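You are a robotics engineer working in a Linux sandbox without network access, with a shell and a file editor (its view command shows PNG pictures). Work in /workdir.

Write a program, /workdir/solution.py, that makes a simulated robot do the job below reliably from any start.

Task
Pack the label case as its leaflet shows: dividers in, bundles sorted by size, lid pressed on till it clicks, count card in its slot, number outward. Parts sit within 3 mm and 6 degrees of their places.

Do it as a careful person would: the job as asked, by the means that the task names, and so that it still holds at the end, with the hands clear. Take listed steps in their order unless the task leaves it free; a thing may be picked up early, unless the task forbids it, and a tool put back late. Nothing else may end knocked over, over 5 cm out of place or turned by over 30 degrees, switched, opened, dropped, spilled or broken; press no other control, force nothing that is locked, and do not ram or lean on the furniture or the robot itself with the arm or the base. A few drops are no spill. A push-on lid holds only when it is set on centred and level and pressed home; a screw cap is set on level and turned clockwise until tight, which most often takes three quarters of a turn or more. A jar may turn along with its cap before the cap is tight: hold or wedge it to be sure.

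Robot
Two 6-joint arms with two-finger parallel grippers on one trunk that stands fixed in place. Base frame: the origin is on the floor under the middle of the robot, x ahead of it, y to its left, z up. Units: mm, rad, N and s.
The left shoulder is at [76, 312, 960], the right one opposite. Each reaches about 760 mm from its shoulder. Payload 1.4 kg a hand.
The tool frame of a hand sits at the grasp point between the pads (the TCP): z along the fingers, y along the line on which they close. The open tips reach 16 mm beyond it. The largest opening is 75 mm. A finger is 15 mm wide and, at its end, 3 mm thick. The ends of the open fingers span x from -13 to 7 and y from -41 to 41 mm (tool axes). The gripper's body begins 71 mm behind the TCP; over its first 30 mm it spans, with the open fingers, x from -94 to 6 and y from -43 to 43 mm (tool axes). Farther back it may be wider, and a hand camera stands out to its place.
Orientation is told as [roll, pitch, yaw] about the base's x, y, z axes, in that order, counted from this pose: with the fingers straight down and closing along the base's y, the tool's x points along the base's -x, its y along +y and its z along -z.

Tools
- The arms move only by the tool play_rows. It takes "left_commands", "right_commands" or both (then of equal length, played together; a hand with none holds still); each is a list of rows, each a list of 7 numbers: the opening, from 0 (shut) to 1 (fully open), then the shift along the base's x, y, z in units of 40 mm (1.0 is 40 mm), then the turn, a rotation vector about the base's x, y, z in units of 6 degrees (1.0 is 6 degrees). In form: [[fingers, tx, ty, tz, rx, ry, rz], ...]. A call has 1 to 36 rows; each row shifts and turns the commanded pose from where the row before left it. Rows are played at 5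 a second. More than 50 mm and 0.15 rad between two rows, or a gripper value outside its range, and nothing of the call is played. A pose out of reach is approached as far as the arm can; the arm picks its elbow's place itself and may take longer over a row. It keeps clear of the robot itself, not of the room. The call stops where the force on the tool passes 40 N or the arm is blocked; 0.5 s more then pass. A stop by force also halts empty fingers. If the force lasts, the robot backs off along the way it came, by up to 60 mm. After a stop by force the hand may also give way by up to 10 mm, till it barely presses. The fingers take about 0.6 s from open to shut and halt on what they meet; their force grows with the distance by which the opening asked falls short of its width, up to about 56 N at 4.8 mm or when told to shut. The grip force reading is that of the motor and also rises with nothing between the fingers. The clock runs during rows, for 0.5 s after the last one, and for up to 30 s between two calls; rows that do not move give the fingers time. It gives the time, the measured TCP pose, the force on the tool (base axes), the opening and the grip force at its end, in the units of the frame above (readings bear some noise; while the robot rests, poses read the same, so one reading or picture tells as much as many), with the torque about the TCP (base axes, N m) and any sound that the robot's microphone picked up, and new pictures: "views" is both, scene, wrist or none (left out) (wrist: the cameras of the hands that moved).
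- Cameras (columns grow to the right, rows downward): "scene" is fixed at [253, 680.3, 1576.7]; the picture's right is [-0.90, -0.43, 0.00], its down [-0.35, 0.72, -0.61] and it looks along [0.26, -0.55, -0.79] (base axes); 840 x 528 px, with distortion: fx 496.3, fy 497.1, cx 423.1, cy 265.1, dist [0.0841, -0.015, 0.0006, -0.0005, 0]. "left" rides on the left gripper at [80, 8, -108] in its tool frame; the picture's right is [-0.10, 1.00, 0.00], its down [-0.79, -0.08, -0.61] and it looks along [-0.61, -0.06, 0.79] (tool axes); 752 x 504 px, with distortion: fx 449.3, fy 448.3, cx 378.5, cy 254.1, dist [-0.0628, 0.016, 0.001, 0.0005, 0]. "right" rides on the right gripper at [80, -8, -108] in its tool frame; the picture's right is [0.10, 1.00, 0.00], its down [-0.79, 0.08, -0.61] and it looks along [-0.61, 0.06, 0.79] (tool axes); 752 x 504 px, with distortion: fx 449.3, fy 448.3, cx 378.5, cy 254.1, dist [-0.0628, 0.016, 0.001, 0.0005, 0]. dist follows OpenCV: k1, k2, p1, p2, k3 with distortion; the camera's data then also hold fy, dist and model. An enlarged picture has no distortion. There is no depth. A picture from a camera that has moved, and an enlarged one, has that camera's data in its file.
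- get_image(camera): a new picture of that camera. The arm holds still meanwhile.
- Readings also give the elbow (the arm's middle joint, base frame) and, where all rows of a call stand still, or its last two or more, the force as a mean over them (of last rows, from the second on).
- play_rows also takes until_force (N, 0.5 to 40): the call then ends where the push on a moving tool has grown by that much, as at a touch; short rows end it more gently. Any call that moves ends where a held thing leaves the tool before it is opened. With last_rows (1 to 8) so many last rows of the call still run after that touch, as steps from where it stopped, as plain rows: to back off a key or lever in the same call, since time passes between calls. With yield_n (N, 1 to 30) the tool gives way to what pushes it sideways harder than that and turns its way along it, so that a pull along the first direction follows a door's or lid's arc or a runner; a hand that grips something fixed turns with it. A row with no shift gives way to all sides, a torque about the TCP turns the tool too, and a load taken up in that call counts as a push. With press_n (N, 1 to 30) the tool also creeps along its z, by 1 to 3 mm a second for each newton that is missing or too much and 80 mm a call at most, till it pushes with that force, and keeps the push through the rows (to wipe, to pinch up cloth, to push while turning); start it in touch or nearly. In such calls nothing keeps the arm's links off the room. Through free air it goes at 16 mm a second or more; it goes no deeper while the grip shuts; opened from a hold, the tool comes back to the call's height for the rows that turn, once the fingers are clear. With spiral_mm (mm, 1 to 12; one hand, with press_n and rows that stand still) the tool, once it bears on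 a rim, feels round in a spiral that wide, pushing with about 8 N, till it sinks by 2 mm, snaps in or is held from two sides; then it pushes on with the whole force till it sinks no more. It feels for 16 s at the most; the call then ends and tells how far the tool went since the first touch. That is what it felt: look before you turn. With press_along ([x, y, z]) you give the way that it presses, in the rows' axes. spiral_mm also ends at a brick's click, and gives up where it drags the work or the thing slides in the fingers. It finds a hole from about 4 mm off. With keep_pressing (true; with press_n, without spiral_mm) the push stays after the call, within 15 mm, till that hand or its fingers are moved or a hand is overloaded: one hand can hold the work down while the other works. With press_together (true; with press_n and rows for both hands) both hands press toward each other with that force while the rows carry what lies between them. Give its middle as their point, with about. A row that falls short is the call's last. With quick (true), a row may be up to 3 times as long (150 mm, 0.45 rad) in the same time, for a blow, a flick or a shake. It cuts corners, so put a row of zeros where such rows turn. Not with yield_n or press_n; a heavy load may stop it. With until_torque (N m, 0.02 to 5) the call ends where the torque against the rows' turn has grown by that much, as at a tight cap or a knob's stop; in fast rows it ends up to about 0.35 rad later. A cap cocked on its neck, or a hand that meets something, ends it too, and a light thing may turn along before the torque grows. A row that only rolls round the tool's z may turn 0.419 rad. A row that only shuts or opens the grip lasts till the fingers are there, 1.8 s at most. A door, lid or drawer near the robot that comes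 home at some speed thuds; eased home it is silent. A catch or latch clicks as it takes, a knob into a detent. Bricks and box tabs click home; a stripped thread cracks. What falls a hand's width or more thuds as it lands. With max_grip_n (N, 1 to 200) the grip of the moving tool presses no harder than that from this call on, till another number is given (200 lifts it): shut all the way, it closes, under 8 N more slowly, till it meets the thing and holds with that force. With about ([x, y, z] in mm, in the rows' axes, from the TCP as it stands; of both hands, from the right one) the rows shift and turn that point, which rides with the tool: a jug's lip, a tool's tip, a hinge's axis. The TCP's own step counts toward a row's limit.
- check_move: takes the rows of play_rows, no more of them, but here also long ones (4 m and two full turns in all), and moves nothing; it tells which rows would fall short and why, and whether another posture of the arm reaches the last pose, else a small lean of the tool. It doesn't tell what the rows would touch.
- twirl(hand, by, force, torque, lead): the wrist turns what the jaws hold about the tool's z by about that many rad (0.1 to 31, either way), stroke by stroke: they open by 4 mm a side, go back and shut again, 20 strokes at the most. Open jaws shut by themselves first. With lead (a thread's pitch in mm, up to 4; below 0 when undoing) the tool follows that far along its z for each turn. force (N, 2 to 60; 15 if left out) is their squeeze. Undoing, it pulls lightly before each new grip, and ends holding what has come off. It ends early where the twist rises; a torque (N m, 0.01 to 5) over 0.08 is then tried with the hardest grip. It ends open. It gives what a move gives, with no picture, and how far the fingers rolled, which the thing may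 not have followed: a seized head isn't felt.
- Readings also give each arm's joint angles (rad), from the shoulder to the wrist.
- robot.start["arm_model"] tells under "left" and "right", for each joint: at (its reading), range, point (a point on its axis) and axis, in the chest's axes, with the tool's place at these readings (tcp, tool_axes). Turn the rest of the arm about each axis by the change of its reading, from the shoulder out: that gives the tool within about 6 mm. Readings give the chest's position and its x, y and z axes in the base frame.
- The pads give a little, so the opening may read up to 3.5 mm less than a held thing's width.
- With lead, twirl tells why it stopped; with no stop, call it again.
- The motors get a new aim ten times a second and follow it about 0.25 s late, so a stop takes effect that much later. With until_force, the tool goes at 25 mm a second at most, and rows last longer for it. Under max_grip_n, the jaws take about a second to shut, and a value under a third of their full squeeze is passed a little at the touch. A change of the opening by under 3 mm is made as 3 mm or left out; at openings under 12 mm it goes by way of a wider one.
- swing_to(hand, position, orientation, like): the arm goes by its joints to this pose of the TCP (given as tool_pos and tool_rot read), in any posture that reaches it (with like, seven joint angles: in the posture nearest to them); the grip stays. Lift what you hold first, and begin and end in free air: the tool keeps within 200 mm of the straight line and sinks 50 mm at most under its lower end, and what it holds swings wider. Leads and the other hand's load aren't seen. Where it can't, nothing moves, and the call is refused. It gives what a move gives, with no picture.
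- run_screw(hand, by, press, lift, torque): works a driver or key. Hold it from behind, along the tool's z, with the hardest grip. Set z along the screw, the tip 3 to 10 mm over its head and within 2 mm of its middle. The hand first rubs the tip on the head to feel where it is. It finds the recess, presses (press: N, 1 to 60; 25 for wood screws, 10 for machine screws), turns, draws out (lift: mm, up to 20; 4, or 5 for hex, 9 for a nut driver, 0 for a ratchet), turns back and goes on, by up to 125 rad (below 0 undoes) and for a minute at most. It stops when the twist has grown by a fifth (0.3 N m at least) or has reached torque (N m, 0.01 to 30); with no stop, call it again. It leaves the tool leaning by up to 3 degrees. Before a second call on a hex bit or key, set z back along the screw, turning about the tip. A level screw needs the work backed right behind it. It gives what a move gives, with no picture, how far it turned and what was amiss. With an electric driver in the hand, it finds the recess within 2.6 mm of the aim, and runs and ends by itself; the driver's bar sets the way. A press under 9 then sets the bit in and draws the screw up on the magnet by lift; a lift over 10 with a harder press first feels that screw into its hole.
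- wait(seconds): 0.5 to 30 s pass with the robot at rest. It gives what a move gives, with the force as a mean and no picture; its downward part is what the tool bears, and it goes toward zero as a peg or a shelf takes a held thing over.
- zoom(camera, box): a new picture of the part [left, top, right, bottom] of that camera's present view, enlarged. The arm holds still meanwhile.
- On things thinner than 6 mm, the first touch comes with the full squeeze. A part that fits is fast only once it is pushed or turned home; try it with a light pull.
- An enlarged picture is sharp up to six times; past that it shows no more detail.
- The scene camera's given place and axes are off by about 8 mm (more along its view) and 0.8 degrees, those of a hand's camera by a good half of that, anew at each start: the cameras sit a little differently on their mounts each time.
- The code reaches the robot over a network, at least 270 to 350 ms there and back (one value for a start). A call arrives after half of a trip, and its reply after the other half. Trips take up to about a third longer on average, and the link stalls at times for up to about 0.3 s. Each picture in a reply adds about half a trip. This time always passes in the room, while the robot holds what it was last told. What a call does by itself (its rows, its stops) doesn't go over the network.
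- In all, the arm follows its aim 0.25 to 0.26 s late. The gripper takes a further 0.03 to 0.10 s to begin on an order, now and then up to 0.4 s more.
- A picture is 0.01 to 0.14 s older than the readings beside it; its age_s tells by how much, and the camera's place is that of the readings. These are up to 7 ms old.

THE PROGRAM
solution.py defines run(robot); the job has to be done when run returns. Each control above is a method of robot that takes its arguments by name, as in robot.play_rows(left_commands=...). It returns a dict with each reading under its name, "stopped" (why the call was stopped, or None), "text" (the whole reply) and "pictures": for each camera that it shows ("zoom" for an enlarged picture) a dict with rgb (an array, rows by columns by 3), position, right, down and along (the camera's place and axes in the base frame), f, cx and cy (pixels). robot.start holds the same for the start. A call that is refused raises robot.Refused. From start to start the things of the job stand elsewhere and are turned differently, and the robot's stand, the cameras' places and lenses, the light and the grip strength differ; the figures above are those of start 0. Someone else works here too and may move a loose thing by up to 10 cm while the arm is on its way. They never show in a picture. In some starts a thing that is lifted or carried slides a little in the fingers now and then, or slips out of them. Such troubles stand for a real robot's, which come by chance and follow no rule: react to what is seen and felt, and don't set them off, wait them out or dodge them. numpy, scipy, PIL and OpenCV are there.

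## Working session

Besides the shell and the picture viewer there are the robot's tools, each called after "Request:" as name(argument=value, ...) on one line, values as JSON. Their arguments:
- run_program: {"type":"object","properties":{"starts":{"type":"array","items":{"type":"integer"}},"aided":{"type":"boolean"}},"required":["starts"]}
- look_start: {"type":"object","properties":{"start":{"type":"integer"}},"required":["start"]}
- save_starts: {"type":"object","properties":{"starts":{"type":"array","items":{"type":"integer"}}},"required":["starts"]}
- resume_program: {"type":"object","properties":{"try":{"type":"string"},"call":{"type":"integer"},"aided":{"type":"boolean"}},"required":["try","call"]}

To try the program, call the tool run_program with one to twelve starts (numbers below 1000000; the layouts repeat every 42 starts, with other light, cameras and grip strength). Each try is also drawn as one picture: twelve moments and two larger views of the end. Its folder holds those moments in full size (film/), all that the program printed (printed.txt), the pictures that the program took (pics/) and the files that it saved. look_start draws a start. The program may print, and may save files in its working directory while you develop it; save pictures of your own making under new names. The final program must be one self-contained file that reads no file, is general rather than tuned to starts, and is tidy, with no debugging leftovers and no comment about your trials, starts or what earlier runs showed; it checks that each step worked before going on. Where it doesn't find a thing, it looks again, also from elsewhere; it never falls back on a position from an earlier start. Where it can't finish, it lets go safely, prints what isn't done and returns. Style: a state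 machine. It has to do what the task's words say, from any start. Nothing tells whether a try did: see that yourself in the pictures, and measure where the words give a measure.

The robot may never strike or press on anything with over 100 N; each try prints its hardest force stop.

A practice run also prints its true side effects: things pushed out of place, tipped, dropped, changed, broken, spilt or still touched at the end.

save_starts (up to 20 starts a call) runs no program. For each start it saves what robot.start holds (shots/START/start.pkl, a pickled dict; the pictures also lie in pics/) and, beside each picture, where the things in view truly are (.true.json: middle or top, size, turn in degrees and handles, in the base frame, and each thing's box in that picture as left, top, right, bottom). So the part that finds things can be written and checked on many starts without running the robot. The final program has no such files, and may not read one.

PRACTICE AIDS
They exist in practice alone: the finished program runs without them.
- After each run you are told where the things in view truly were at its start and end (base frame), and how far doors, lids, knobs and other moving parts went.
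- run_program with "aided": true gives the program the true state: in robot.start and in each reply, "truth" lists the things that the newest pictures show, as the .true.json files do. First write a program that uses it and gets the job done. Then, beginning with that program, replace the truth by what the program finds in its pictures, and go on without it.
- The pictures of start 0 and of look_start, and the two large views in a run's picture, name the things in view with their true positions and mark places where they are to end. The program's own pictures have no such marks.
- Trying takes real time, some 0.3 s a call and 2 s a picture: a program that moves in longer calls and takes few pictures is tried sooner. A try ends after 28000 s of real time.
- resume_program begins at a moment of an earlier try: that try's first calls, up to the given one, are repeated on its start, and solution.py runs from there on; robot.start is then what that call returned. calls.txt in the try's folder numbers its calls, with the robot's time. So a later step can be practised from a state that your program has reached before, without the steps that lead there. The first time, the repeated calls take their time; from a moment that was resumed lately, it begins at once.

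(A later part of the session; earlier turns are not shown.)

View /workdir/pics/m1.png

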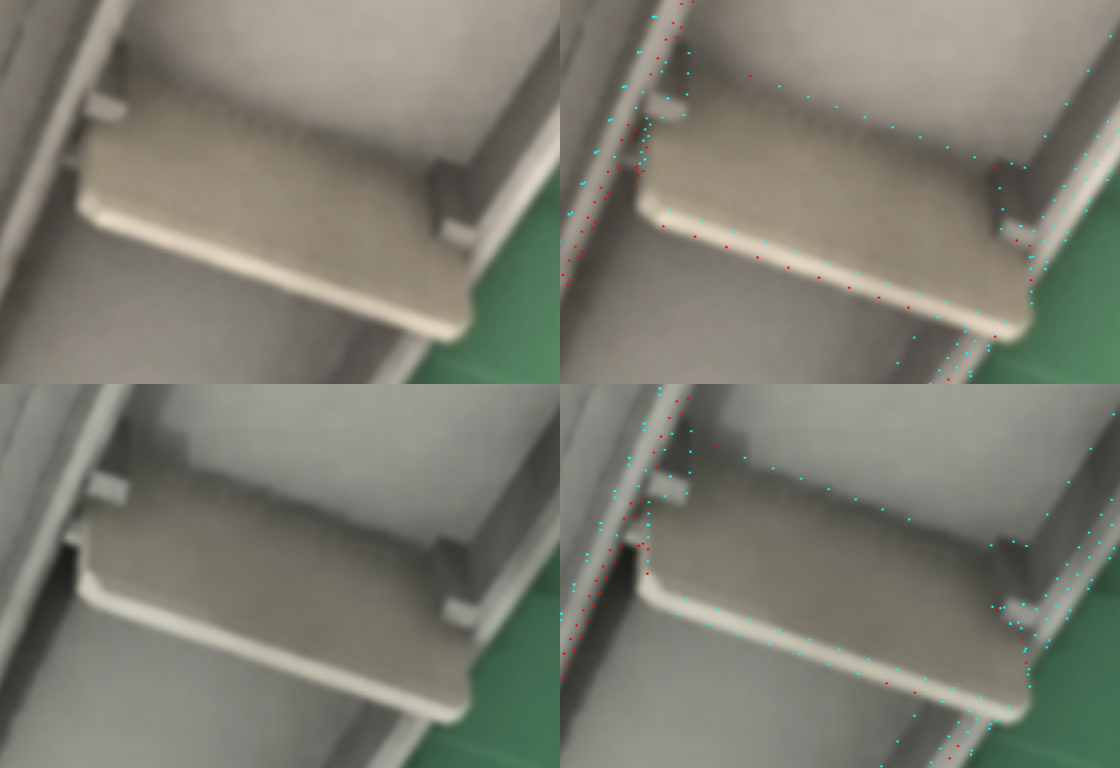

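```bash
cd /workdir; ls dev dev/src; wc -l dev/src/*; cat dev/src/10_geometry.py dev/src/20_parts.py
```

```text
dev:
P1.pkl
V.pkl
V2.pkl
__pycache__
a1.py
a2.py
a3.py
b1.py
ba.pkl
ba0.py
ba1.py
ba_model.py
ba_out.pkl
build.sh
cal0.py
cal1.py
cal2.py
dbg.py
ed.py
ev.sh
ex.py
ex2.py
f0.py
f1.py
found.pkl
hl.py
kin.py
leaf.py
live
live.sh
m2.py
mont.py
packer.py
plot.py
rp.py
self.pkl
self2.pkl
sh.sh
sl.py
src
src_bak1
stub.py
t1.py
t2.py
t3.py
t4.py
t5.py
t6.py
t7.py
t8.py
tab.py
tr.py
vis0.py
wrap.py
z1.py
z2.py
z3.py
z4.py
z5.py
z6.py
z7.py
z8.py

dev/src:
10_geometry.py
20_parts.py
30_vision.py
40_arm.py
50_workplace.py
60_planning.py
70_packer.py
   72 dev/src/10_geometry.py
  154 dev/src/20_parts.py
  316 dev/src/30_vision.py
  183 dev/src/40_arm.py
  166 dev/src/50_workplace.py
  214 dev/src/60_planning.py
  284 dev/src/70_packer.py
 1389 total
"""Packs the label case: dividers, bundles by size, lid, count card.

Everything is worked out in the case frame: origin on the work board under the middle of the
trough, x away from the size stickers, y along the trough towards the XL end, z up; mm and rad.
Each hand camera is located by fitting the edges of the known station to its picture, which also
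calibrates the arm as the job goes on. The state machine is the class Packer at the end.
"""
import copy
import functools
import itertools
from collections import namedtuple

import cv2
import numpy as np
from scipy.spatial.transform import Rotation

# ----------------------------------------------------------------------------------- geometry

X, Y, Z = np.eye(3)
CORNERS = np.array(list(itertools.product((-1, 1), repeat=3)))
BOX_EDGES = CORNERS[[(a, b) for a in range(8) for b in range(a) if a ^ b in (1, 2, 4)]]


def pose(place=(0, 0, 0), axes=np.eye(3)):
    place, axes = np.asarray(place, float), np.asarray(axes, float)
    T = np.zeros(np.broadcast_shapes(place.shape[:-1], axes.shape[:-2]) + (4, 4))
    T[..., :3, :3], T[..., :3, 3], T[..., 3, 3] = axes, place, 1
    return T


def turn(axis, angle=1.0):
    vector = np.asarray(angle, float)[..., None] * axis
    axes = Rotation.from_rotvec(vector.reshape(-1, 3)).as_matrix()
    return pose(axes=axes.reshape(vector.shape + (3,)))


def inverse(T):
    return np.linalg.inv(T)


def apply(T, points):
    points = np.asarray(points, float)
    shift = T[..., :3, 3] if points.ndim == 1 else T[..., None, :3, 3]
    return points @ np.swapaxes(T[..., :3, :3], -1, -2) + shift


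def nudged(T, step):
    """T shifted by step[:3] and turned about its own origin by the rotation vector step[3:]."""
    return pose(T[..., :3, 3] + step[..., :3], (turn(step[..., 3:]) @ T)[..., :3, :3])


def difference(A, B):
    """The step that nudges B onto A."""
    shift, rotation = A[..., :3, 3] - B[..., :3, 3], A[..., :3, :3] @ np.swapaxes(B[..., :3, :3], -1, -2)
    return np.concatenate([shift, Rotation.from_matrix(rotation.reshape(-1, 3, 3)).as_rotvec().reshape(shift.shape)], -1)


def length(vectors):
    return np.linalg.norm(vectors, axis=-1)


def levelled(T):
    """T set down on the board, with only its turn about z kept."""
    return pose(T[:3, 3] * (1, 1, 0)) @ turn(Z, np.arctan2(T[1, 0], T[0, 0]))


def spread(shift, angle, frame=np.eye(4)):
    """Covariance of a pose with these standard deviations along and about the frame's axes."""
    axes = np.kron(np.eye(2), frame[:3, :3])
    return axes @ np.diag(np.r_[np.ones(3) * shift, np.ones(3) * angle] ** 2) @ axes.T


# -------------------------------------------------------------------------------------- parts

COLOURS = dict(bench=(165, 161, 154), mat=(70, 110, 89), case=(182, 181, 181), wood=(158, 116, 74),
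               cloth=(54, 54, 54), white=(220, 215, 206), card=(195, 160, 28), glass=(192, 195, 196),
               xl=(88, 152, 97), xxl=(82, 127, 186), xxxl=(205, 130, 53), red=(180, 64, 58),
               purple=(145, 110, 190), gloom=(40, 27, 14))
SIZES = ("xl", "xxl", "xxxl")
BUNDLES = SIZES + ("red", "purple")
PLATES = ("divider", "card")

BOARD_HEIGHT = 740.0
BOARD_X, BOARD_Y, BENCH = (-257.3, 71.6), (-319.5, 319.5), -10.0
FLOOR, LEDGE, RIM, CARD_RIM, HOLDER_RIM, LEAD_IN = 4.0, 7.9, 17.0, 15.0, 11.0, 1.2
STICKER_X, STICKER_Y = -45.65, dict(xl=110.9, xxl=28.15, xxxl=-55.1)
DIVIDER_Y = (76.6, -20.2)
BUNDLE_Y = dict(xl=(96.7, 125.1), xxl=(56.6, 28.2, -0.2), xxxl=(-40.1, -68.5, -96.9, -125.3))
CARD_SLOT = (-50.6, -116.3)
HOLDERS = {(-87.6, 245.0): "card", (-32.6, 245.0): "divider", (22.4, 245.0): "divider"}

Step = namedtuple("Step", "kind goal")
STEPS = ([Step("divider", pose((0, y, FLOOR + 13))) for y in DIVIDER_Y]
         + [Step(size, pose((0, y, FLOOR + 12))) for size in SIZES for y in BUNDLE_Y[size]]
         + [Step("lid", pose((0, 0, LEDGE + 12.3))), Step("card", pose((*CARD_SLOT, FLOOR + 20)) @ turn(Z, np.pi / 2))])

Box = namedtuple("Box", "material pose half")


def box(material, x, y, z):
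    spans = np.sort([x, y, z])
    return Box(material, pose(spans.mean(1)), np.ptp(spans, axis=1) / 2)


def walls(material, middle, outer, inner, z):
    (x, y), found = middle, []
    for s in (-1, 1):
        found.append(box(material, (x + s * inner[0], x + s * outer[0]), (y - outer[1], y + outer[1]), z))
        found.append(box(material, (x - outer[0], x + outer[0]), (y + s * inner[1], y + s * outer[1]), z))
    return found


def bevel(material, middle, axis, half_length, size):
    """A square bar standing on one edge: the lead-in of a rib or a wall, or a cut corner."""
    return Box(material, pose(middle) @ turn(axis, np.pi / 4), np.where(axis, half_length, size / 2 ** 0.5))


def pocket(material, middle, outer, inner, z):
    """Four walls with a lead-in round their inner top edge."""
    (x, y), (wide, long), neck = middle, np.add(inner, LEAD_IN), z[1] - LEAD_IN
    found = walls(material, middle, outer, inner, (z[0], neck)) + walls(material, middle, outer, (wide, long), (neck, z[1]))
    for s in (-1, 1):
        found.append(bevel(material, (x + s * wide, y, neck), Y, long, LEAD_IN))
        found.append(bevel(material, (x, y + s * long, neck), X, wide, LEAD_IN))
    return found


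def board_boxes():
    found = [box("mat", BOARD_X, BOARD_Y, (-0.5, 0)), box("wood", BOARD_X, BOARD_Y, (BENCH, -0.1))]
    for (x, y), kind in HOLDERS.items():
        wide, long = dict(card=(1.5, 22.8), divider=(1.85, 24.3))[kind]
        found += pocket("wood", (x, y), (8, 29.05), (wide, long), (0, HOLDER_RIM))
        found.append(box("gloom", (x - wide, x + wide), (y - long, y + long), (9.4, 9.6)))
    return found


def case_boxes():
    found = [box("case", (-59.7, 31.55), (-148.2, 148.2), (0, FLOOR))]
    found += walls("case", (0, 0), (31.7, 148.2), (26, 143), (1, LEDGE))
    found += pocket("case", (0, 0), (26.65, 143.45), (23.55, 140.2), (FLOOR, RIM))
    found += pocket("case", CARD_SLOT, (6.0, 27.05), (1.45, 22.75), (FLOOR, CARD_RIM))
    for y, side, end in itertools.product(DIVIDER_Y, (-3.4, 3.4), (-1, 1)):
        found.append(box("case", (end * 19.6, end * 24), (y + side - 1.53, y + side + 1.53), (FLOOR, RIM - 1.15)))
        found.append(bevel("case", (end * 21.8, y + side, RIM - 1.15), X, 2.2, 1.53))
    for size, y in STICKER_Y.items():
        found.append(box(size, (STICKER_X - 10.05, STICKER_X + 10.05), (y - 24.05, y + 24.05), (FLOOR, FLOOR + 0.2)))
    return found


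SHAPES = {size: [box("cloth", (-22.1, 22.1), (-13.9, 13.9), (-11.6, 11.6)), box(size, (-22.4, 22.4), (-8.9, 8.9), (-12, 12))]
          for size in BUNDLES}
SHAPES.update(divider=[box("white", (-23.1, 23.1), (-1.2, 1.2), (-11.3, 11.3)), box("white", (-21.4, 21.4), (-1.2, 1.2), (-13, 13)),
                       *(bevel("white", (x, 0, z), Y, 1.2, 1.7) for x in (-21.4, 21.4) for z in (-11.3, 11.3))],
              card=[box("card", (-22, 22), (-1, 1), (-20, 20))],
              lid=[box("glass", (-30.4, 30.4), (-147.1, 147.1), (-12.2, 12.2)), box("case", (-6.8, 6.8), (-27.6, 27.6), (12.2, 35.6))],
              board=board_boxes(), case=case_boxes(), station=board_boxes() + case_boxes())


class Thing:
    """A rigid thing made of boxes. A bundle's print is on its +z face, the card's on its +y face."""

    def __init__(self, kind, where):
        self.kind, self.pose, self.print_seen, self.packed = kind, where, False, False
        boxes = SHAPES[kind]
        self.frames = np.array([b.pose for b in boxes])
        self.halves = np.array([b.half for b in boxes])
        self.colours = np.array([COLOURS[b.material] for b in boxes], float)
        self.clear = np.array([b.material == "glass" for b in boxes])
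        self.half = self.halves.max(0)
        top_only = BOX_EDGES[(BOX_EDGES[:, :, 2] > 0).all(1)]
        self.edges = np.concatenate([apply(b.pose, (BOX_EDGES if b.half[2] > 0.3 else top_only) * b.half)
                                     for b in boxes])

    @property
    def middle(self):
        return self.pose[:3, 3]

    def reach(self, where, direction=Z):
        """How far the thing extends from its middle in a direction, when posed so."""
        return np.abs(direction @ where[..., :3, :3]) @ self.half

    def outline(self):
        """Points along the edges of its main box, in its own axes."""
        ends = BOX_EDGES * self.half
        return np.concatenate([np.linspace(a, b, 2 + int(length(b - a) / 12)) for a, b in ends])

    def twins(self):
        """The turns that leave it as good as unchanged."""
        axes = dict(card=[], divider=[X, Y, Z]).get(self.kind, [Z])
        return np.array([np.eye(4)] + [turn(axis, np.pi) for axis in axes])


class Solids:
    """The boxes of several things, for casting rays at."""

    def __init__(self, things):
        self.frames = np.concatenate([t.pose @ t.frames for t in things])
        self.halves = np.concatenate([t.halves for t in things])
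        self.colours = np.concatenate([t.colours for t in things])
        self.clear = np.concatenate([t.clear for t in things])

    def cast(self, eye, rays):
        """For each unit ray: the distance to the first opaque box, its normal there, and the colour seen."""
        axes, rows = self.frames[:, :3, :3], np.arange(len(rays))
        start = np.einsum("mji,mj->im", axes, eye - self.frames[:, :3, 3]).astype(np.float32)[:, None]
        slope = (rays @ axes.transpose(2, 1, 0) + 1e-9).astype(np.float32)
        middle, half = -start / slope, self.halves.T.astype(np.float32)[:, None] / np.abs(slope)
        entry = middle - half
        distance = entry.max(0)
        distance[(distance > (middle + half).min(0)) | (distance < 0)] = np.inf

        def first(allowed):
            masked = np.where(allowed, distance, np.inf)
            index = masked.argmin(1)
            face, hit = entry[:, rows, index].argmax(0), np.isfinite(masked[rows, index])[:, None]
            normal = np.where(hit, -np.sign(slope[face, rows, index])[:, None] * axes[index, :, face], Z)
            colour = np.where(hit, self.colours[index], COLOURS["bench"])
            return masked[rows, index], normal, colour * (0.53 + 0.47 * np.maximum(normal[:, 2:], 0))

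        depth, normal, seen = first(~self.clear)
        if self.clear.any():
            glass_depth, _, glass = first(self.clear)
            seen += 0.28 * (glass_depth < depth)[:, None] * (glass - seen)
        return depth, normal, seen
```

```bash
cd /workdir; cat dev/src/30_vision.py dev/src/40_arm.py
```

```text
# ------------------------------------------------------------------------------------- vision

# One finger's outline as the hand camera sees it (tool axes, y from the pad outwards): up the
# outer edge, over the tip and down the far edge of the pad.
FINGER = np.array([[6.04, 22.87, -49.0], [5.98, 13.22, -25.75], [5.88, 7.56, -11.94], [5.71, 6.13, -3.3],
                   [5.91, 2.59, 15.5], [5.0, 0.15, 15.57], [-5.22, 0.04, 15.21], [-17.84, 0.05, 1.17],
                   [-32.99, 1.1, -15.45], [-44.75, 1.91, -28.38]])

Probes = namedtuple("Probes", "points pixels normals contrast shaded")
Fit = namedtuple("Fit", "pose information share count")


def contrast(before, after):
    return np.log((after + 15) / (before + 15))


def hue_and_brightness(change):
    return change - change.mean(-1, keepdims=True), change.mean(-1)


def chroma(rgb):
    logs = np.log(np.asarray(rgb, np.float32) + 10)
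    return logs - logs.mean(-1, keepdims=True)


class View:
    """A picture, with the pose that its camera is believed to have."""

    def __init__(self, picture):
        self.image = cv2.GaussianBlur(np.asarray(picture["rgb"], np.float32), (0, 0), 0.7)
        self.size = np.array(self.image.shape[1::-1])
        self.lens = np.array([[picture["f"], 0, picture["cx"]],
                              [0, picture.get("fy", picture["f"]), picture["cy"]], [0, 0, 1.0]])
        self.distortion = np.array(picture.get("dist", np.zeros(5)), float)
        axes = Rotation.from_matrix(np.c_[picture["right"], picture["down"], picture["along"]]).as_matrix()
        self.pose = pose(picture["position"], axes)
        self.free = np.ones(self.image.shape[:2], np.uint8)

    @property
    def eye(self):
        return self.pose[:3, 3]

    def project(self, points):
        local = (points - self.eye) @ self.pose[:3, :3]
        depth = np.maximum(local[..., 2], 0.1)
        x, y, (k1, k2, p1, p2) = local[..., 0] / depth, local[..., 1] / depth, self.distortion[:4]
        r = np.minimum(x * x + y * y, 2.5)
        gain = 1 + k1 * r + k2 * r * r + 2 * p1 * np.clip(y, -2, 2) + 2 * p2 * np.clip(x, -2, 2)
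        return np.stack([x * gain + p2 * r, y * gain + p1 * r], -1) * np.diag(self.lens)[:2] + self.lens[:2, 2]

    def rays(self, pixels):
        flat = cv2.undistortPoints(np.asarray(pixels, float).reshape(-1, 1, 2), self.lens, self.distortion)[:, 0]
        rays = np.c_[flat, np.ones(len(flat))] @ self.pose[:3, :3].T
        return rays / length(rays)[:, None]

    def on_level(self, pixel, z):
        ray = self.rays(pixel)[0]
        return self.eye + ray * (z - self.eye[2]) / min(ray[2], -0.01)

    def shows(self, pixels):
        inside = ((pixels > 4) & (pixels < self.size - 5)).all(-1)
        index = np.clip(pixels, 0, self.size - 1).astype(int)
        return inside & (self.free[index[..., 1], index[..., 0]] > 0)

    def colours(self, pixels):
        grid = pixels.astype(np.float32).reshape(len(pixels), -1, 2)
        found = cv2.remap(self.image, grid, None, cv2.INTER_LINEAR, borderMode=cv2.BORDER_REPLICATE)
        return found.reshape(pixels.shape[:-1] + (3,))

    def hide_hand(self, tool, opening):
        """Marks the part of the picture that the hand's own fingers and body cover."""
        root = [[-80, 2, -60], [6, 2, -66], [6, 29, -66], [6, 28, -56]]
        outlines = [(np.r_[FINGER, root] + Y * opening / 2) * (1, side, 1) for side in (-1, 1)]
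        outlines.append(np.array([[7, -45, -62], [7, 45, -62], [7, 45, -90], [7, -45, -90]]))
        covered = np.zeros_like(self.free)
        for outline in outlines:
            cv2.fillPoly(covered, [self.project(apply(tool, outline)).round().astype(np.int32)], 1)
        self.free = 1 - cv2.dilate(covered, np.ones((9, 9)))

    def balanced(self):
        """The picture, tinted so that the green board has its usual colour."""
        rgb = self.image[::4, ::4].reshape(-1, 3)
        mat = rgb[length(chroma(rgb) - chroma(COLOURS["mat"])) < 0.17]
        return self.image * np.float32(COLOURS["mat"] / np.median(mat, 0) if len(mat) > 200 else 1)

    def materials(self):
        """A mask for each material, from the colour of each pixel."""
        rgb, names = self.balanced, BUNDLES + ("card", "mat", "wood", "case")
        hues, known = chroma(rgb), chroma([COLOURS[name] for name in names])
        nearest = (hues @ known.T - (known ** 2).sum(1) / 2).argmax(-1)
        masks = {name: nearest == index for index, name in enumerate(names)}
        brightness = rgb.max(-1)
        masks["cloth"] = (masks["case"] & (brightness < 75)) | (brightness < 28)
        masks["white"] = masks["case"] & (brightness > 85) & (length(hues - known[-1]) < 0.11)
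        return {name: mask & (self.free > 0) for name, mask in masks.items()}


def edge_probes(view, thing, others):
    """Points on the thing's edges that should show, with the change of colour expected across each."""
    ends = apply(thing.pose, thing.edges)
    spans = ends[:, 1] - ends[:, 0]
    pixels_per_mm = view.lens[0, 0] / np.maximum(length(ends.mean(1) - view.eye), 90)
    sizes = length(spans) * pixels_per_mm
    counts = np.clip(sizes / 8, 1 if len(ends) > 100 else np.clip(sizes / 2.5, 1, 12), 100).astype(int)
    edge = np.repeat(np.arange(len(ends)), counts)
    along = (np.arange(len(edge)) - (np.cumsum(counts) - counts)[edge] + 0.5) / counts[edge]
    points = ends[edge, 0] + along[:, None] * spans[edge]
    pixels = view.project(points)
    tangents = (view.project(points + 0.001 * spans[edge]) - pixels) * 1000
    keep = view.shows(pixels) & (length(tangents) * np.minimum(along, 1 - along) > 2)
    solids = Solids([thing] + others)
    sight = points[keep] - view.eye
    keep[keep] = solids.cast(view.eye, sight / length(sight)[:, None])[0] > length(sight) - 0.15
    if keep.sum() < 8:
        return None
    points, pixels, tangents = points[keep], pixels[keep], tangents[keep]
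    normals = tangents[:, ::-1] * (-1, 1) / length(tangents)[:, None]
    (_, facing_a, seen_a), (_, facing_b, seen_b) = (solids.cast(view.eye, view.rays(pixels + k * normals)) for k in (-1.5, 1.5))
    change, shaded = contrast(seen_a, seen_b), np.minimum(facing_a[:, 2], facing_b[:, 2]) < 0.6
    keep = length(change) > 0.06
    if keep.sum() < 8:
        return None
    return Probes(points[keep], pixels[keep], normals[keep], change[keep], shaded[keep])


def finger_probes(view, tool, opening):
    points, normals = [], []
    for side, k in itertools.product((-1, 1), range(len(FINGER) - 1)):
        a, b = apply(tool, (FINGER[k:k + 2] + Y * opening / 2) * (1, side, 1))
        tangent = view.project(b) - view.project(a)
        count = max(6, int(length(tangent) / 5))
        along = np.linspace(0.05, 0.95, count) if length(b - a) > 5 else np.linspace(0.4, 0.6, count)
        points.append(a + along[:, None] * (b - a))
        normals.append(np.tile(side * tangent[::-1] * (-1, 1) / length(tangent), (count, 1)))
    points = np.concatenate(points)
    return Probes(points, view.project(points), np.concatenate(normals), np.full(points.shape, 0.8),
                  np.ones(len(points), bool))


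def edge_matches(view, probes, radius):
    """For each probe, the offsets along its normal of the likeliest edges, and their scores."""
    steps = np.arange(-radius - 3, radius + 4)
    lines = probes.pixels[:, None] + steps[:, None] * probes.normals[:, None]
    across = probes.normals[:, None, ::-1] * (1, -1)
    profile = sum(view.colours(lines + k * across) for k in (-1.5, 0, 1.5)) / 3
    slope = length(profile[:, 2:] - profile[:, :-2])
    before, here, after = slope[:, 1:-3], slope[:, 2:-2], slope[:, 3:-1]
    hue, brightness = hue_and_brightness(contrast(profile[:, 1:-5], profile[:, 5:-1]))
    due_hue, due_brightness = hue_and_brightness(0.85 * probes.contrast[:, None])
    shaded = probes.shaded[:, None]
    misfit = (length(hue - due_hue) / (0.03 + 0.4 * length(due_hue) + 0.03 * shaded)) ** 2
    misfit += ((brightness - due_brightness) / (0.1 + 0.35 * np.abs(due_brightness) + 0.5 * length(due_hue) + 0.15 * shaded)) ** 2
    strength = np.minimum(np.hypot(2.5 * length(hue), brightness) / np.minimum(np.hypot(2.5 * length(due_hue), due_brightness), 0.15), 1)
    scores = np.exp(-0.5 * misfit) * strength ** 2 * ((here > before) & (here >= after) & (here > 3))
    offsets = steps[3:-3] + np.clip(0.5 * (before - after) / np.minimum(before - 2 * here + after, -1e-6), -1, 1)
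    best = np.argsort(-scores, 1)[:, :5]
    return np.take_along_axis(offsets, best, 1), np.take_along_axis(scores, best, 1)


def fit_pose(view, probe, expected, covariance, radius, start=None, camera=False):
    """Fits a pose so that the edges given by probe(pose) fall on edges of the picture.

    The pose is a thing's, or with camera=True the view's own. It is drawn towards the expected
    one as the covariance allows; edges are first sought within radius pixels.
    """
    current, stiffness = expected if start is None else start, np.linalg.inv(covariance)
    radii = [int(r) for r in (radius, radius / 2, radius / 5) if r >= 5] + [4, 3]
    for radius in radii:
        probes = probe(current)
        if probes is None:
            return Fit(expected, np.zeros((6, 6)), 0.0, 0)
        moved = view.project(probes.points + 0.05 * np.eye(3)[:, None]) - probes.pixels
        slopes = (moved * probes.normals).sum(2).T / 0.05
        slopes = np.c_[slopes, np.cross(probes.points - current[:3, 3], slopes)] * (-1 if camera else 1)
        offsets, scores = edge_matches(view, probes, radius)
        pull, step = stiffness @ difference(current, expected), np.zeros(6)
        for blur in np.geomspace(0.6 * radius, max(0.6, radius / 10), 14):
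            votes = scores * np.exp(-0.5 * ((offsets - (slopes @ step)[:, None]) / blur) ** 2)
            total = votes.sum(1)
            weights = total / (total + 0.08) * np.sqrt(scores.max(1))
            weighted = slopes.T * weights / (2 * blur) ** 2
            targets = (votes * offsets).sum(1) / (total + 1e-12)
            step = np.linalg.solve(weighted @ slopes + stiffness, weighted @ targets - pull)
        current = nudged(current, step)
    hue, brightness = hue_and_brightness(probes.contrast)
    matched = weights[np.hypot(2.5 * length(hue), brightness) > 0.15] > 0.35
    return Fit(current, weighted @ slopes, float(matched.sum() / max(len(matched), 1)), len(matched))


def fit_camera(view, landmark, others, expected, covariance, radius):
    def probe(where):
        trial.pose = where
        return edge_probes(trial, landmark, others)

    trial = copy.copy(view)
    return fit_pose(trial, probe, expected, covariance, radius, camera=True)


def fit_thing(view, kind, expected, others, covariance, radius):
    """Fits a thing close to where it is expected, and from farther off if that matches clearly better."""
    near, far = (fit_pose(view, lambda where: edge_probes(view, Thing(kind, where), others), expected, covariance, r)
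                 for r in (4, radius))
    return far if far.share > near.share + 0.03 else near


def loosened(fit, covariance):
    return fit._replace(information=fit.information @ np.linalg.inv(np.eye(6) + covariance @ fit.information))


def merged(fits):
    first, information = fits[0].pose, sum(fit.information for fit in fits)
    pull = sum(fit.information @ difference(fit.pose, first) for fit in fits)
    step = np.linalg.solve(information + np.linalg.inv(spread(30, 0.1)), pull)
    return fits[0]._replace(pose=nudged(first, step), information=information)


def blobs(mask, least):
    """The middles and areas of the patches of a mask, largest first."""
    mask = cv2.morphologyEx(mask.astype(np.uint8), cv2.MORPH_CLOSE, np.ones((3, 3)))
    _, _, stats, middles = cv2.connectedComponentsWithStats(cv2.morphologyEx(mask, cv2.MORPH_OPEN, np.ones((3, 3))))
    return sorted(((m, s[4]) for m, s in zip(middles[1:], stats[1:]) if s[4] >= least), key=lambda b: -b[1])


def find_case(view, model):
    """Seeks the size stickers in a view whose frame has z = 0 on the board.

    Returns the case's rough pose in that frame and the camera's fit in the case's own frame, or None.
    """
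    masks, guesses = view.materials, []
    spots = {size: [view.on_level(m, FLOOR) for m, _ in blobs(masks[size], 20)[:10]] for size in SIZES}
    grid = np.array([(x, y, 0) for x in range(-330, 150, 20) for y in range(-390, 400, 20)])
    on_board = (np.abs(grid[:, 0] - np.mean(BOARD_X)) < np.ptp(BOARD_X) / 2) & (np.abs(grid[:, 1]) < BOARD_Y[1])
    on_board &= (np.abs(grid[:, 0] + 14) > 46) | (np.abs(grid[:, 1]) > 149)
    for first, second in itertools.combinations(SIZES, 2):
        for a, b in itertools.product(spots[first], spots[second]):
            if abs(length(a - b) / (STICKER_Y[first] - STICKER_Y[second]) - 1) < 0.25:
                middle = (STICKER_X, (STICKER_Y[first] + STICKER_Y[second]) / 2, FLOOR)
                case = pose((a + b) / 2) @ turn(Z, np.arctan2(b[0] - a[0], a[1] - b[1])) @ inverse(pose(middle))
                pixels = view.project(apply(case, grid))
                shown = view.shows(pixels)
                green = masks["mat"][tuple(pixels[shown].astype(int).T[::-1])]
                guesses.append(((green == on_board[shown]).sum() / (shown.sum() + 10), case))
    for _, case in sorted(guesses, key=lambda g: -g[0])[:3]:
        fit = fit_camera(view, Thing(model, pose()), [], inverse(case) @ view.pose, spread(30, 0.08), 40)
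        if fit.share > 0.6 and fit.count > 120:
            return case, fit
    return None


def resting_turns(kind):
    """The ways in which a thing of this kind may be found lying, flat or propped on an edge."""
    half_turn, full_turn = (turn(Z, np.radians(np.arange(0, end, 10))) for end in (180, 360))
    if kind in BUNDLES:
        return np.concatenate([half_turn, half_turn @ turn(X, np.pi / 2), half_turn @ turn(Y, np.pi / 2),
                               full_turn @ turn(X, 0.4), full_turn @ turn(Y, 0.35)])
    return np.concatenate([half_turn @ turn(X, np.pi / 2), half_turn, full_turn @ turn(X, 0.9)])


def match_patch(view, kind, pixel, height):
    """The few poses of a thing that would best explain the coloured patch at a pixel."""
    middle = view.on_level(pixel, height)
    shrink = min(1.0, length(middle - view.eye) / view.lens[0, 0])
    boxes = SHAPES[kind][:2 if kind in BUNDLES else 1]
    crop = np.array([[shrink, 0, 64 - shrink * pixel[0]], [0, shrink, 64 - shrink * pixel[1]]])
    evidence = [cv2.warpAffine((2 * view.materials[b.material].astype(np.float32) - 1) * view.free, crop, (128, 128))
                for b in boxes]
    found = []
    for turned in resting_turns(kind):
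        where = pose(middle) @ turned
        eye, drawing = apply(inverse(where), view.eye), np.zeros((80, 80), np.uint8)
        for index, b in enumerate(boxes):
            corners = ((view.project(apply(where, CORNERS * b.half)) - pixel) * shrink + 40).round().astype(np.int32)
            for axis in (0, 2) if index else (0, 1, 2):
                if abs(eye[axis]) > b.half[axis]:
                    cv2.fillConvexPoly(drawing, cv2.convexHull(corners[CORNERS[:, axis] * eye[axis] > 0]), index + 1)
        score = sum(cv2.matchTemplate(e, (drawing == index + 1).astype(np.float32), cv2.TM_CCORR) * (index + 1)
                    for index, e in enumerate(evidence))
        _, best, _, at = cv2.minMaxLoc(score)
        found.append((best, pose(view.on_level(pixel + (np.array(at) - 24) / shrink, height)) @ turned))
    return [where for score, where in sorted(found, key=lambda f: -f[0])[:3] if score > 100]


def match_lid(view, bare):
    """The pose of the lid that would best explain where the bare board looks paler than elsewhere."""
    green, half, cell = chroma(COLOURS["mat"]), SHAPES["lid"][0].half, 3
    paleness = (np.clip(1 - chroma(view.balanced) @ green / (green @ green), 0, 0.5) - 0.2) * bare * view.free
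    grid = np.moveaxis(np.mgrid[-480:300:cell, -480:480:cell, 2 * half[2]:2 * half[2] + 1], 0, -1)[:, :, 0]
    evidence = cv2.remap(paleness.astype(np.float32), view.project(grid).astype(np.float32), None, cv2.INTER_LINEAR)
    found = []
    for turned in turn(Z, np.radians(np.arange(0, 180, 2))):
        drawing = np.zeros((111, 111), np.float32)
        for border, value in ((12, -1), (0, 1)):
            corners = apply(turned, CORNERS * (half + border))[:, 1::-1] / cell + 55
            cv2.fillConvexPoly(drawing, cv2.convexHull(corners.round().astype(np.int32)), value)
        _, best, _, (column, row) = cv2.minMaxLoc(cv2.matchTemplate(evidence, drawing, cv2.TM_CCORR))
        found.append((best, pose(grid[row + 55, column + 55] - half[2] * Z) @ turned))
    return [where for score, where in sorted(found, key=lambda f: -f[0])[:1] if score > 150]


def shows_print(view, thing, axis, others):
    """Whether the thing's face on this axis that is turned to the camera is printed; None if it can't be told."""
    eye = apply(inverse(thing.pose), view.eye)
    side = np.sign(eye[axis]) * thing.half[axis]
    reach = (6, 16)[axis == 1]
    grid = [np.insert([a, b], axis, side) for a in np.linspace(-18, 18, 37) for b in np.linspace(-reach, reach, 13)]
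    points = apply(thing.pose, grid)
    sight, pixels = points - view.eye, view.project(points)
    shown = view.shows(pixels) & (Solids(others).cast(view.eye, sight / length(sight)[:, None])[0] > length(sight))
    if abs(eye[axis]) - abs(side) < 0.3 * length(eye) or shown.mean() < 0.6:
        return None
    brightness = view.colours(pixels[shown]).max(1)
    return bool((brightness < 0.7 * np.percentile(brightness, 75)).mean() > 0.04)


# --------------------------------------------------------------------------------------- arms

JOINTS = ((Z, (0, 0, 0)), (Y, (20, 0, 0)), (Y, (0, 0, 264)), (Y, (-60, 0, 245)), (X, (0, 0, 74)), (Z, (0, 0, 0)))
WRIST_TO_TCP = np.array([44, 0, 166.3])
STRAIGHT_ELBOW = np.arctan2(60, 245)
JOINT_LOW = np.array([-1.9, -1.5, STRAIGHT_ELBOW + 0.25, -1.53, -1.53, -2.05])
JOINT_HIGH = np.array([1.9, 2.05, 3.05, 1.53, 1.53, 2.05])
FINGERS_DOWN = pose(axes=np.diag([-1, 1, -1]))
WIDE_OPEN = 75.0
# Points on the gripper's body and on the camera, in tool axes.
HAND_BULK = np.array([*itertools.product((-95, -44, 7), (-45, 45), (-71, -101, -150)),
                      *((x, y, z) for x, z in ((88, -102), (102, -120), (86, -132)) for y in (-19, -6, 6, 19))], float)
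PLAY = spread(0.8, 0.003)
# Likely size of an arm's errors: of its stand, joint offsets, joint sag per mm of lever, of its tool.
ERROR_SPREAD = np.r_[30, 30, 10, 0.005, 0.005, 0.06, [0.04] * 6, [1e-4] * 6, 2, 2, 2, [0.006] * 3]


def link_frames(joints):
    frames = [np.eye(4)]
    for k, (axis, offset) in enumerate(JOINTS):
        frames.append(frames[-1] @ pose(offset) @ turn(axis, joints[..., k]))
    return np.stack(frames[1:], -3)


def tool_at(joints):
    return link_frames(joints)[..., -1, :, :] @ pose(WRIST_TO_TCP)


def joints_at(tool):
    """Joint angles for a tool pose in the arm's own frame; out of reach, the elbow comes out straight."""
    upper, fore, last = (length(np.array(offset)) for _, offset in JOINTS[2:5])
    x, y, z = np.moveaxis(apply(tool, -WRIST_TO_TCP), -1, 0)
    swing = np.arctan2(y, x)
    axes = turn(Z, -swing) @ tool
    pitch = np.arctan2(axes[..., 0, 2], axes[..., 2, 2]) % (2 * np.pi)
    out, up = np.hypot(x, y) - JOINTS[1][1][0] - last * np.sin(pitch), z - last * np.cos(pitch)
    bend = np.arccos(np.clip((out ** 2 + up ** 2 - upper ** 2 - fore ** 2) / (2 * upper * fore), -1, 1))
    shoulder = np.arctan2(out, up) - np.arctan2(fore * np.sin(bend), upper + fore * np.cos(bend))
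    elbow = bend + STRAIGHT_ELBOW
    return np.stack([swing, shoulder, elbow, pitch - shoulder - elbow, -np.arcsin(np.clip(axes[..., 1, 2], -1, 1)),
                     np.arctan2(axes[..., 1, 0], axes[..., 1, 1])], -1)


def joint_errors(errors, joints):
    frames = link_frames(joints)
    axes = np.einsum("...kij,kj->...ki", frames[..., :3, :3], np.array([axis for axis, _ in JOINTS]))
    hand = apply(frames[..., -1, :, :], 66 * Z)
    levers = np.cross(axes, hand[..., None, :] - frames[..., :3, 3])[..., 2]
    return errors[..., 6:12] - errors[..., 12:18] * levers


def true_tool(errors, joints):
    stand, tool = nudged(np.eye(4), errors[..., :6]), nudged(np.eye(4), errors[..., 18:])
    return stand @ tool_at(joints + joint_errors(errors, joints)) @ tool


class Arm:
    """One arm: turns true poses in the case frame into rows, and learns its errors from its camera."""

    def __init__(self, robot, side):
        self.robot, self.side, self.outward = robot, side, 1 if side == "left" else -1
        points = robot.start["arm_model"][side]["point"]
        self.foot = pose(np.add(robot.start["chest position"], [*points[0][:2], points[1][2]]))
        self.stand = self.foot
        self.errors, self.error_covariance, self.slack = np.zeros(24), np.diag(ERROR_SPREAD ** 2), np.eye(4)
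        self.sightings, self.opening = [], WIDE_OPEN
        self.note(robot.start)
        self.command = self.reading
        self.mount = inverse(self.reading) @ View(robot.start["pictures"][side]).pose
        self.mount_fits = [Fit(inverse(self.mount), np.linalg.inv(spread(7, 0.004)), 1.0, 0)]

    def note(self, reply):
        self.reply, self.width = reply, reply[self.side + "_grip_width"]
        axes = Rotation.from_euler("xyz", reply[self.side + "_tool_rot"]).as_matrix()
        self.reading = pose(reply[self.side + "_tool_pos"], axes) @ FINGERS_DOWN

    @property
    def joints(self):
        return joints_at(inverse(self.foot) @ self.reading)

    @property
    def tool(self):
        return self.tool_for(self.joints)

    @property
    def robot_frame(self):
        return self.stand @ nudged(np.eye(4), self.errors[:6] * (1, 1, 1, 0, 0, 0)) @ inverse(self.foot)

    def tool_for(self, joints):
        return self.stand @ true_tool(self.errors, joints) @ self.slack

    def joints_for(self, tool):
        stand, end = self.stand @ nudged(np.eye(4), self.errors[:6]), nudged(np.eye(4), self.errors[18:]) @ self.slack
        true = joints_at(inverse(stand) @ tool @ inverse(end))
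        joints = true - joint_errors(self.errors, true - self.errors[6:12])
        joints[..., 2] = np.where(true[..., 2] > STRAIGHT_ELBOW, joints[..., 2], STRAIGHT_ELBOW)
        return joints

    def leeway(self, tool):
        """How far a pose is from a joint's limit, in rad, or from the robot's own body, in units of 100 mm."""
        joints = self.joints_for(tool)
        x, y, z = np.moveaxis(apply(tool_at(joints), HAND_BULK), -1, 0)
        gaps = np.minimum(np.maximum(x - 110, z + 105), np.maximum(x - 75, np.abs(y) - 55))
        return np.concatenate([joints - JOINT_LOW, JOINT_HIGH - joints, gaps / 100], -1).min(-1)

    def camera_slopes(self, joints):
        trials = self.errors + np.r_[np.zeros((1, 24)), 1e-3 * np.diag(ERROR_SPREAD)]
        cameras = self.stand @ true_tool(trials, joints[..., None, :]) @ self.mount
        changes = difference(cameras[..., 1:, :, :], cameras[..., :1, :, :])
        return cameras[..., 0, :, :], np.swapaxes(changes, -1, -2) / (1e-3 * ERROR_SPREAD)

    def camera_covariance(self):
        slopes = self.camera_slopes(self.joints)[1]
        return slopes @ self.error_covariance @ slopes.T + PLAY

    def view_of(self, picture):
        view = View(picture)
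        self.reading = view.pose @ self.mount_fits[0].pose
        if self.width > WIDE_OPEN - 0.3 and len(self.mount_fits) < 6:
            self.learn_mount(view)
        view.pose = self.tool @ self.mount
        view.hide_hand(self.tool, self.width)
        return view

    def look(self):
        return self.view_of(self.robot.get_image(camera=self.side)["pictures"][self.side])

    def learn_mount(self, view):
        """Finds where the camera sits on the hand from the outline of the open fingers."""
        nominal, view.pose = self.mount_fits[0].pose, np.eye(4)
        fit = fit_pose(view, lambda tool: finger_probes(view, tool, WIDE_OPEN), nominal, spread(7, 0.004), 70)
        if fit.share > 0.55:
            self.mount_fits.append(fit)
            self.mount = inverse(merged(self.mount_fits).pose)

    def learn(self, fit):
        """Refits the arm's errors to all camera poses measured so far."""
        weight = loosened(fit, PLAY).information
        self.sightings.append((self.joints, fit.pose, weight))
        joints, cameras, weights = map(np.array, zip(*self.sightings))
        crowding = (length(joints - joints[:, None]) < 0.08).sum(1)
        for attempt in range(3):
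            expected, slopes = self.camera_slopes(joints)
            misses = difference(cameras, expected)
            trust = 1 / crowding / (1 + attempt * np.einsum("ni,nij,nj->n", misses, weights, misses) / 50)
            weighted = trust[:, None, None] * np.swapaxes(slopes, 1, 2) @ weights
            self.error_covariance = np.linalg.inv((weighted @ slopes).sum(0) + np.diag(ERROR_SPREAD ** -2))
            pull = np.einsum("nij,nj->i", weighted, misses) - self.errors / ERROR_SPREAD ** 2
            self.errors = self.errors + self.error_covariance @ pull
        tool = self.stand @ true_tool(self.errors, self.joints)
        camera = nudged(tool @ self.mount, PLAY @ weight @ difference(fit.pose, tool @ self.mount))
        self.slack = inverse(tool) @ camera @ inverse(self.mount)

    @property
    def lag(self):
        return difference(self.reading, self.command)

    def play(self, steps, **options):
        """Plays steps of the commanded pose; False if the robot stopped short."""
        rows = np.c_[np.full(len(steps), self.opening / WIDE_OPEN), steps / np.repeat([40, np.radians(6)], 3)].tolist()
        for first in range(0, len(rows), 36):
            self.note(self.robot.play_rows(**{self.side + "_commands": rows[first:first + 36]}, **options))
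            if self.reply["stopped"]:
                self.command = self.reading
                return False
        self.command = functools.reduce(nudged, steps, self.command)
        return True

    def move(self, *tools, pace=30.0, touching=False, **options):
        """Takes the tool through true poses, at so many mm a row; in free air, its lag is learnt as well."""
        path = np.r_[[self.command], self.foot @ tool_at(self.joints_for(np.array(tools)))]
        legs = difference(path[1:], path[:-1])
        counts = 1 + np.maximum(length(legs[:, :3]) / pace, length(legs[:, 3:]) / 0.14).astype(int)
        arrived = self.play(np.repeat(legs / counts[:, None], counts, 0), **options)
        if not touching:
            self.command = nudged(self.command, self.lag * (0.25 if length(self.lag[:3]) < 5 else 1))
        return arrived

    def set_fingers(self, opening, **options):
        self.opening = min(opening, WIDE_OPEN)
        self.play(np.zeros((2, 6)), **options)
```

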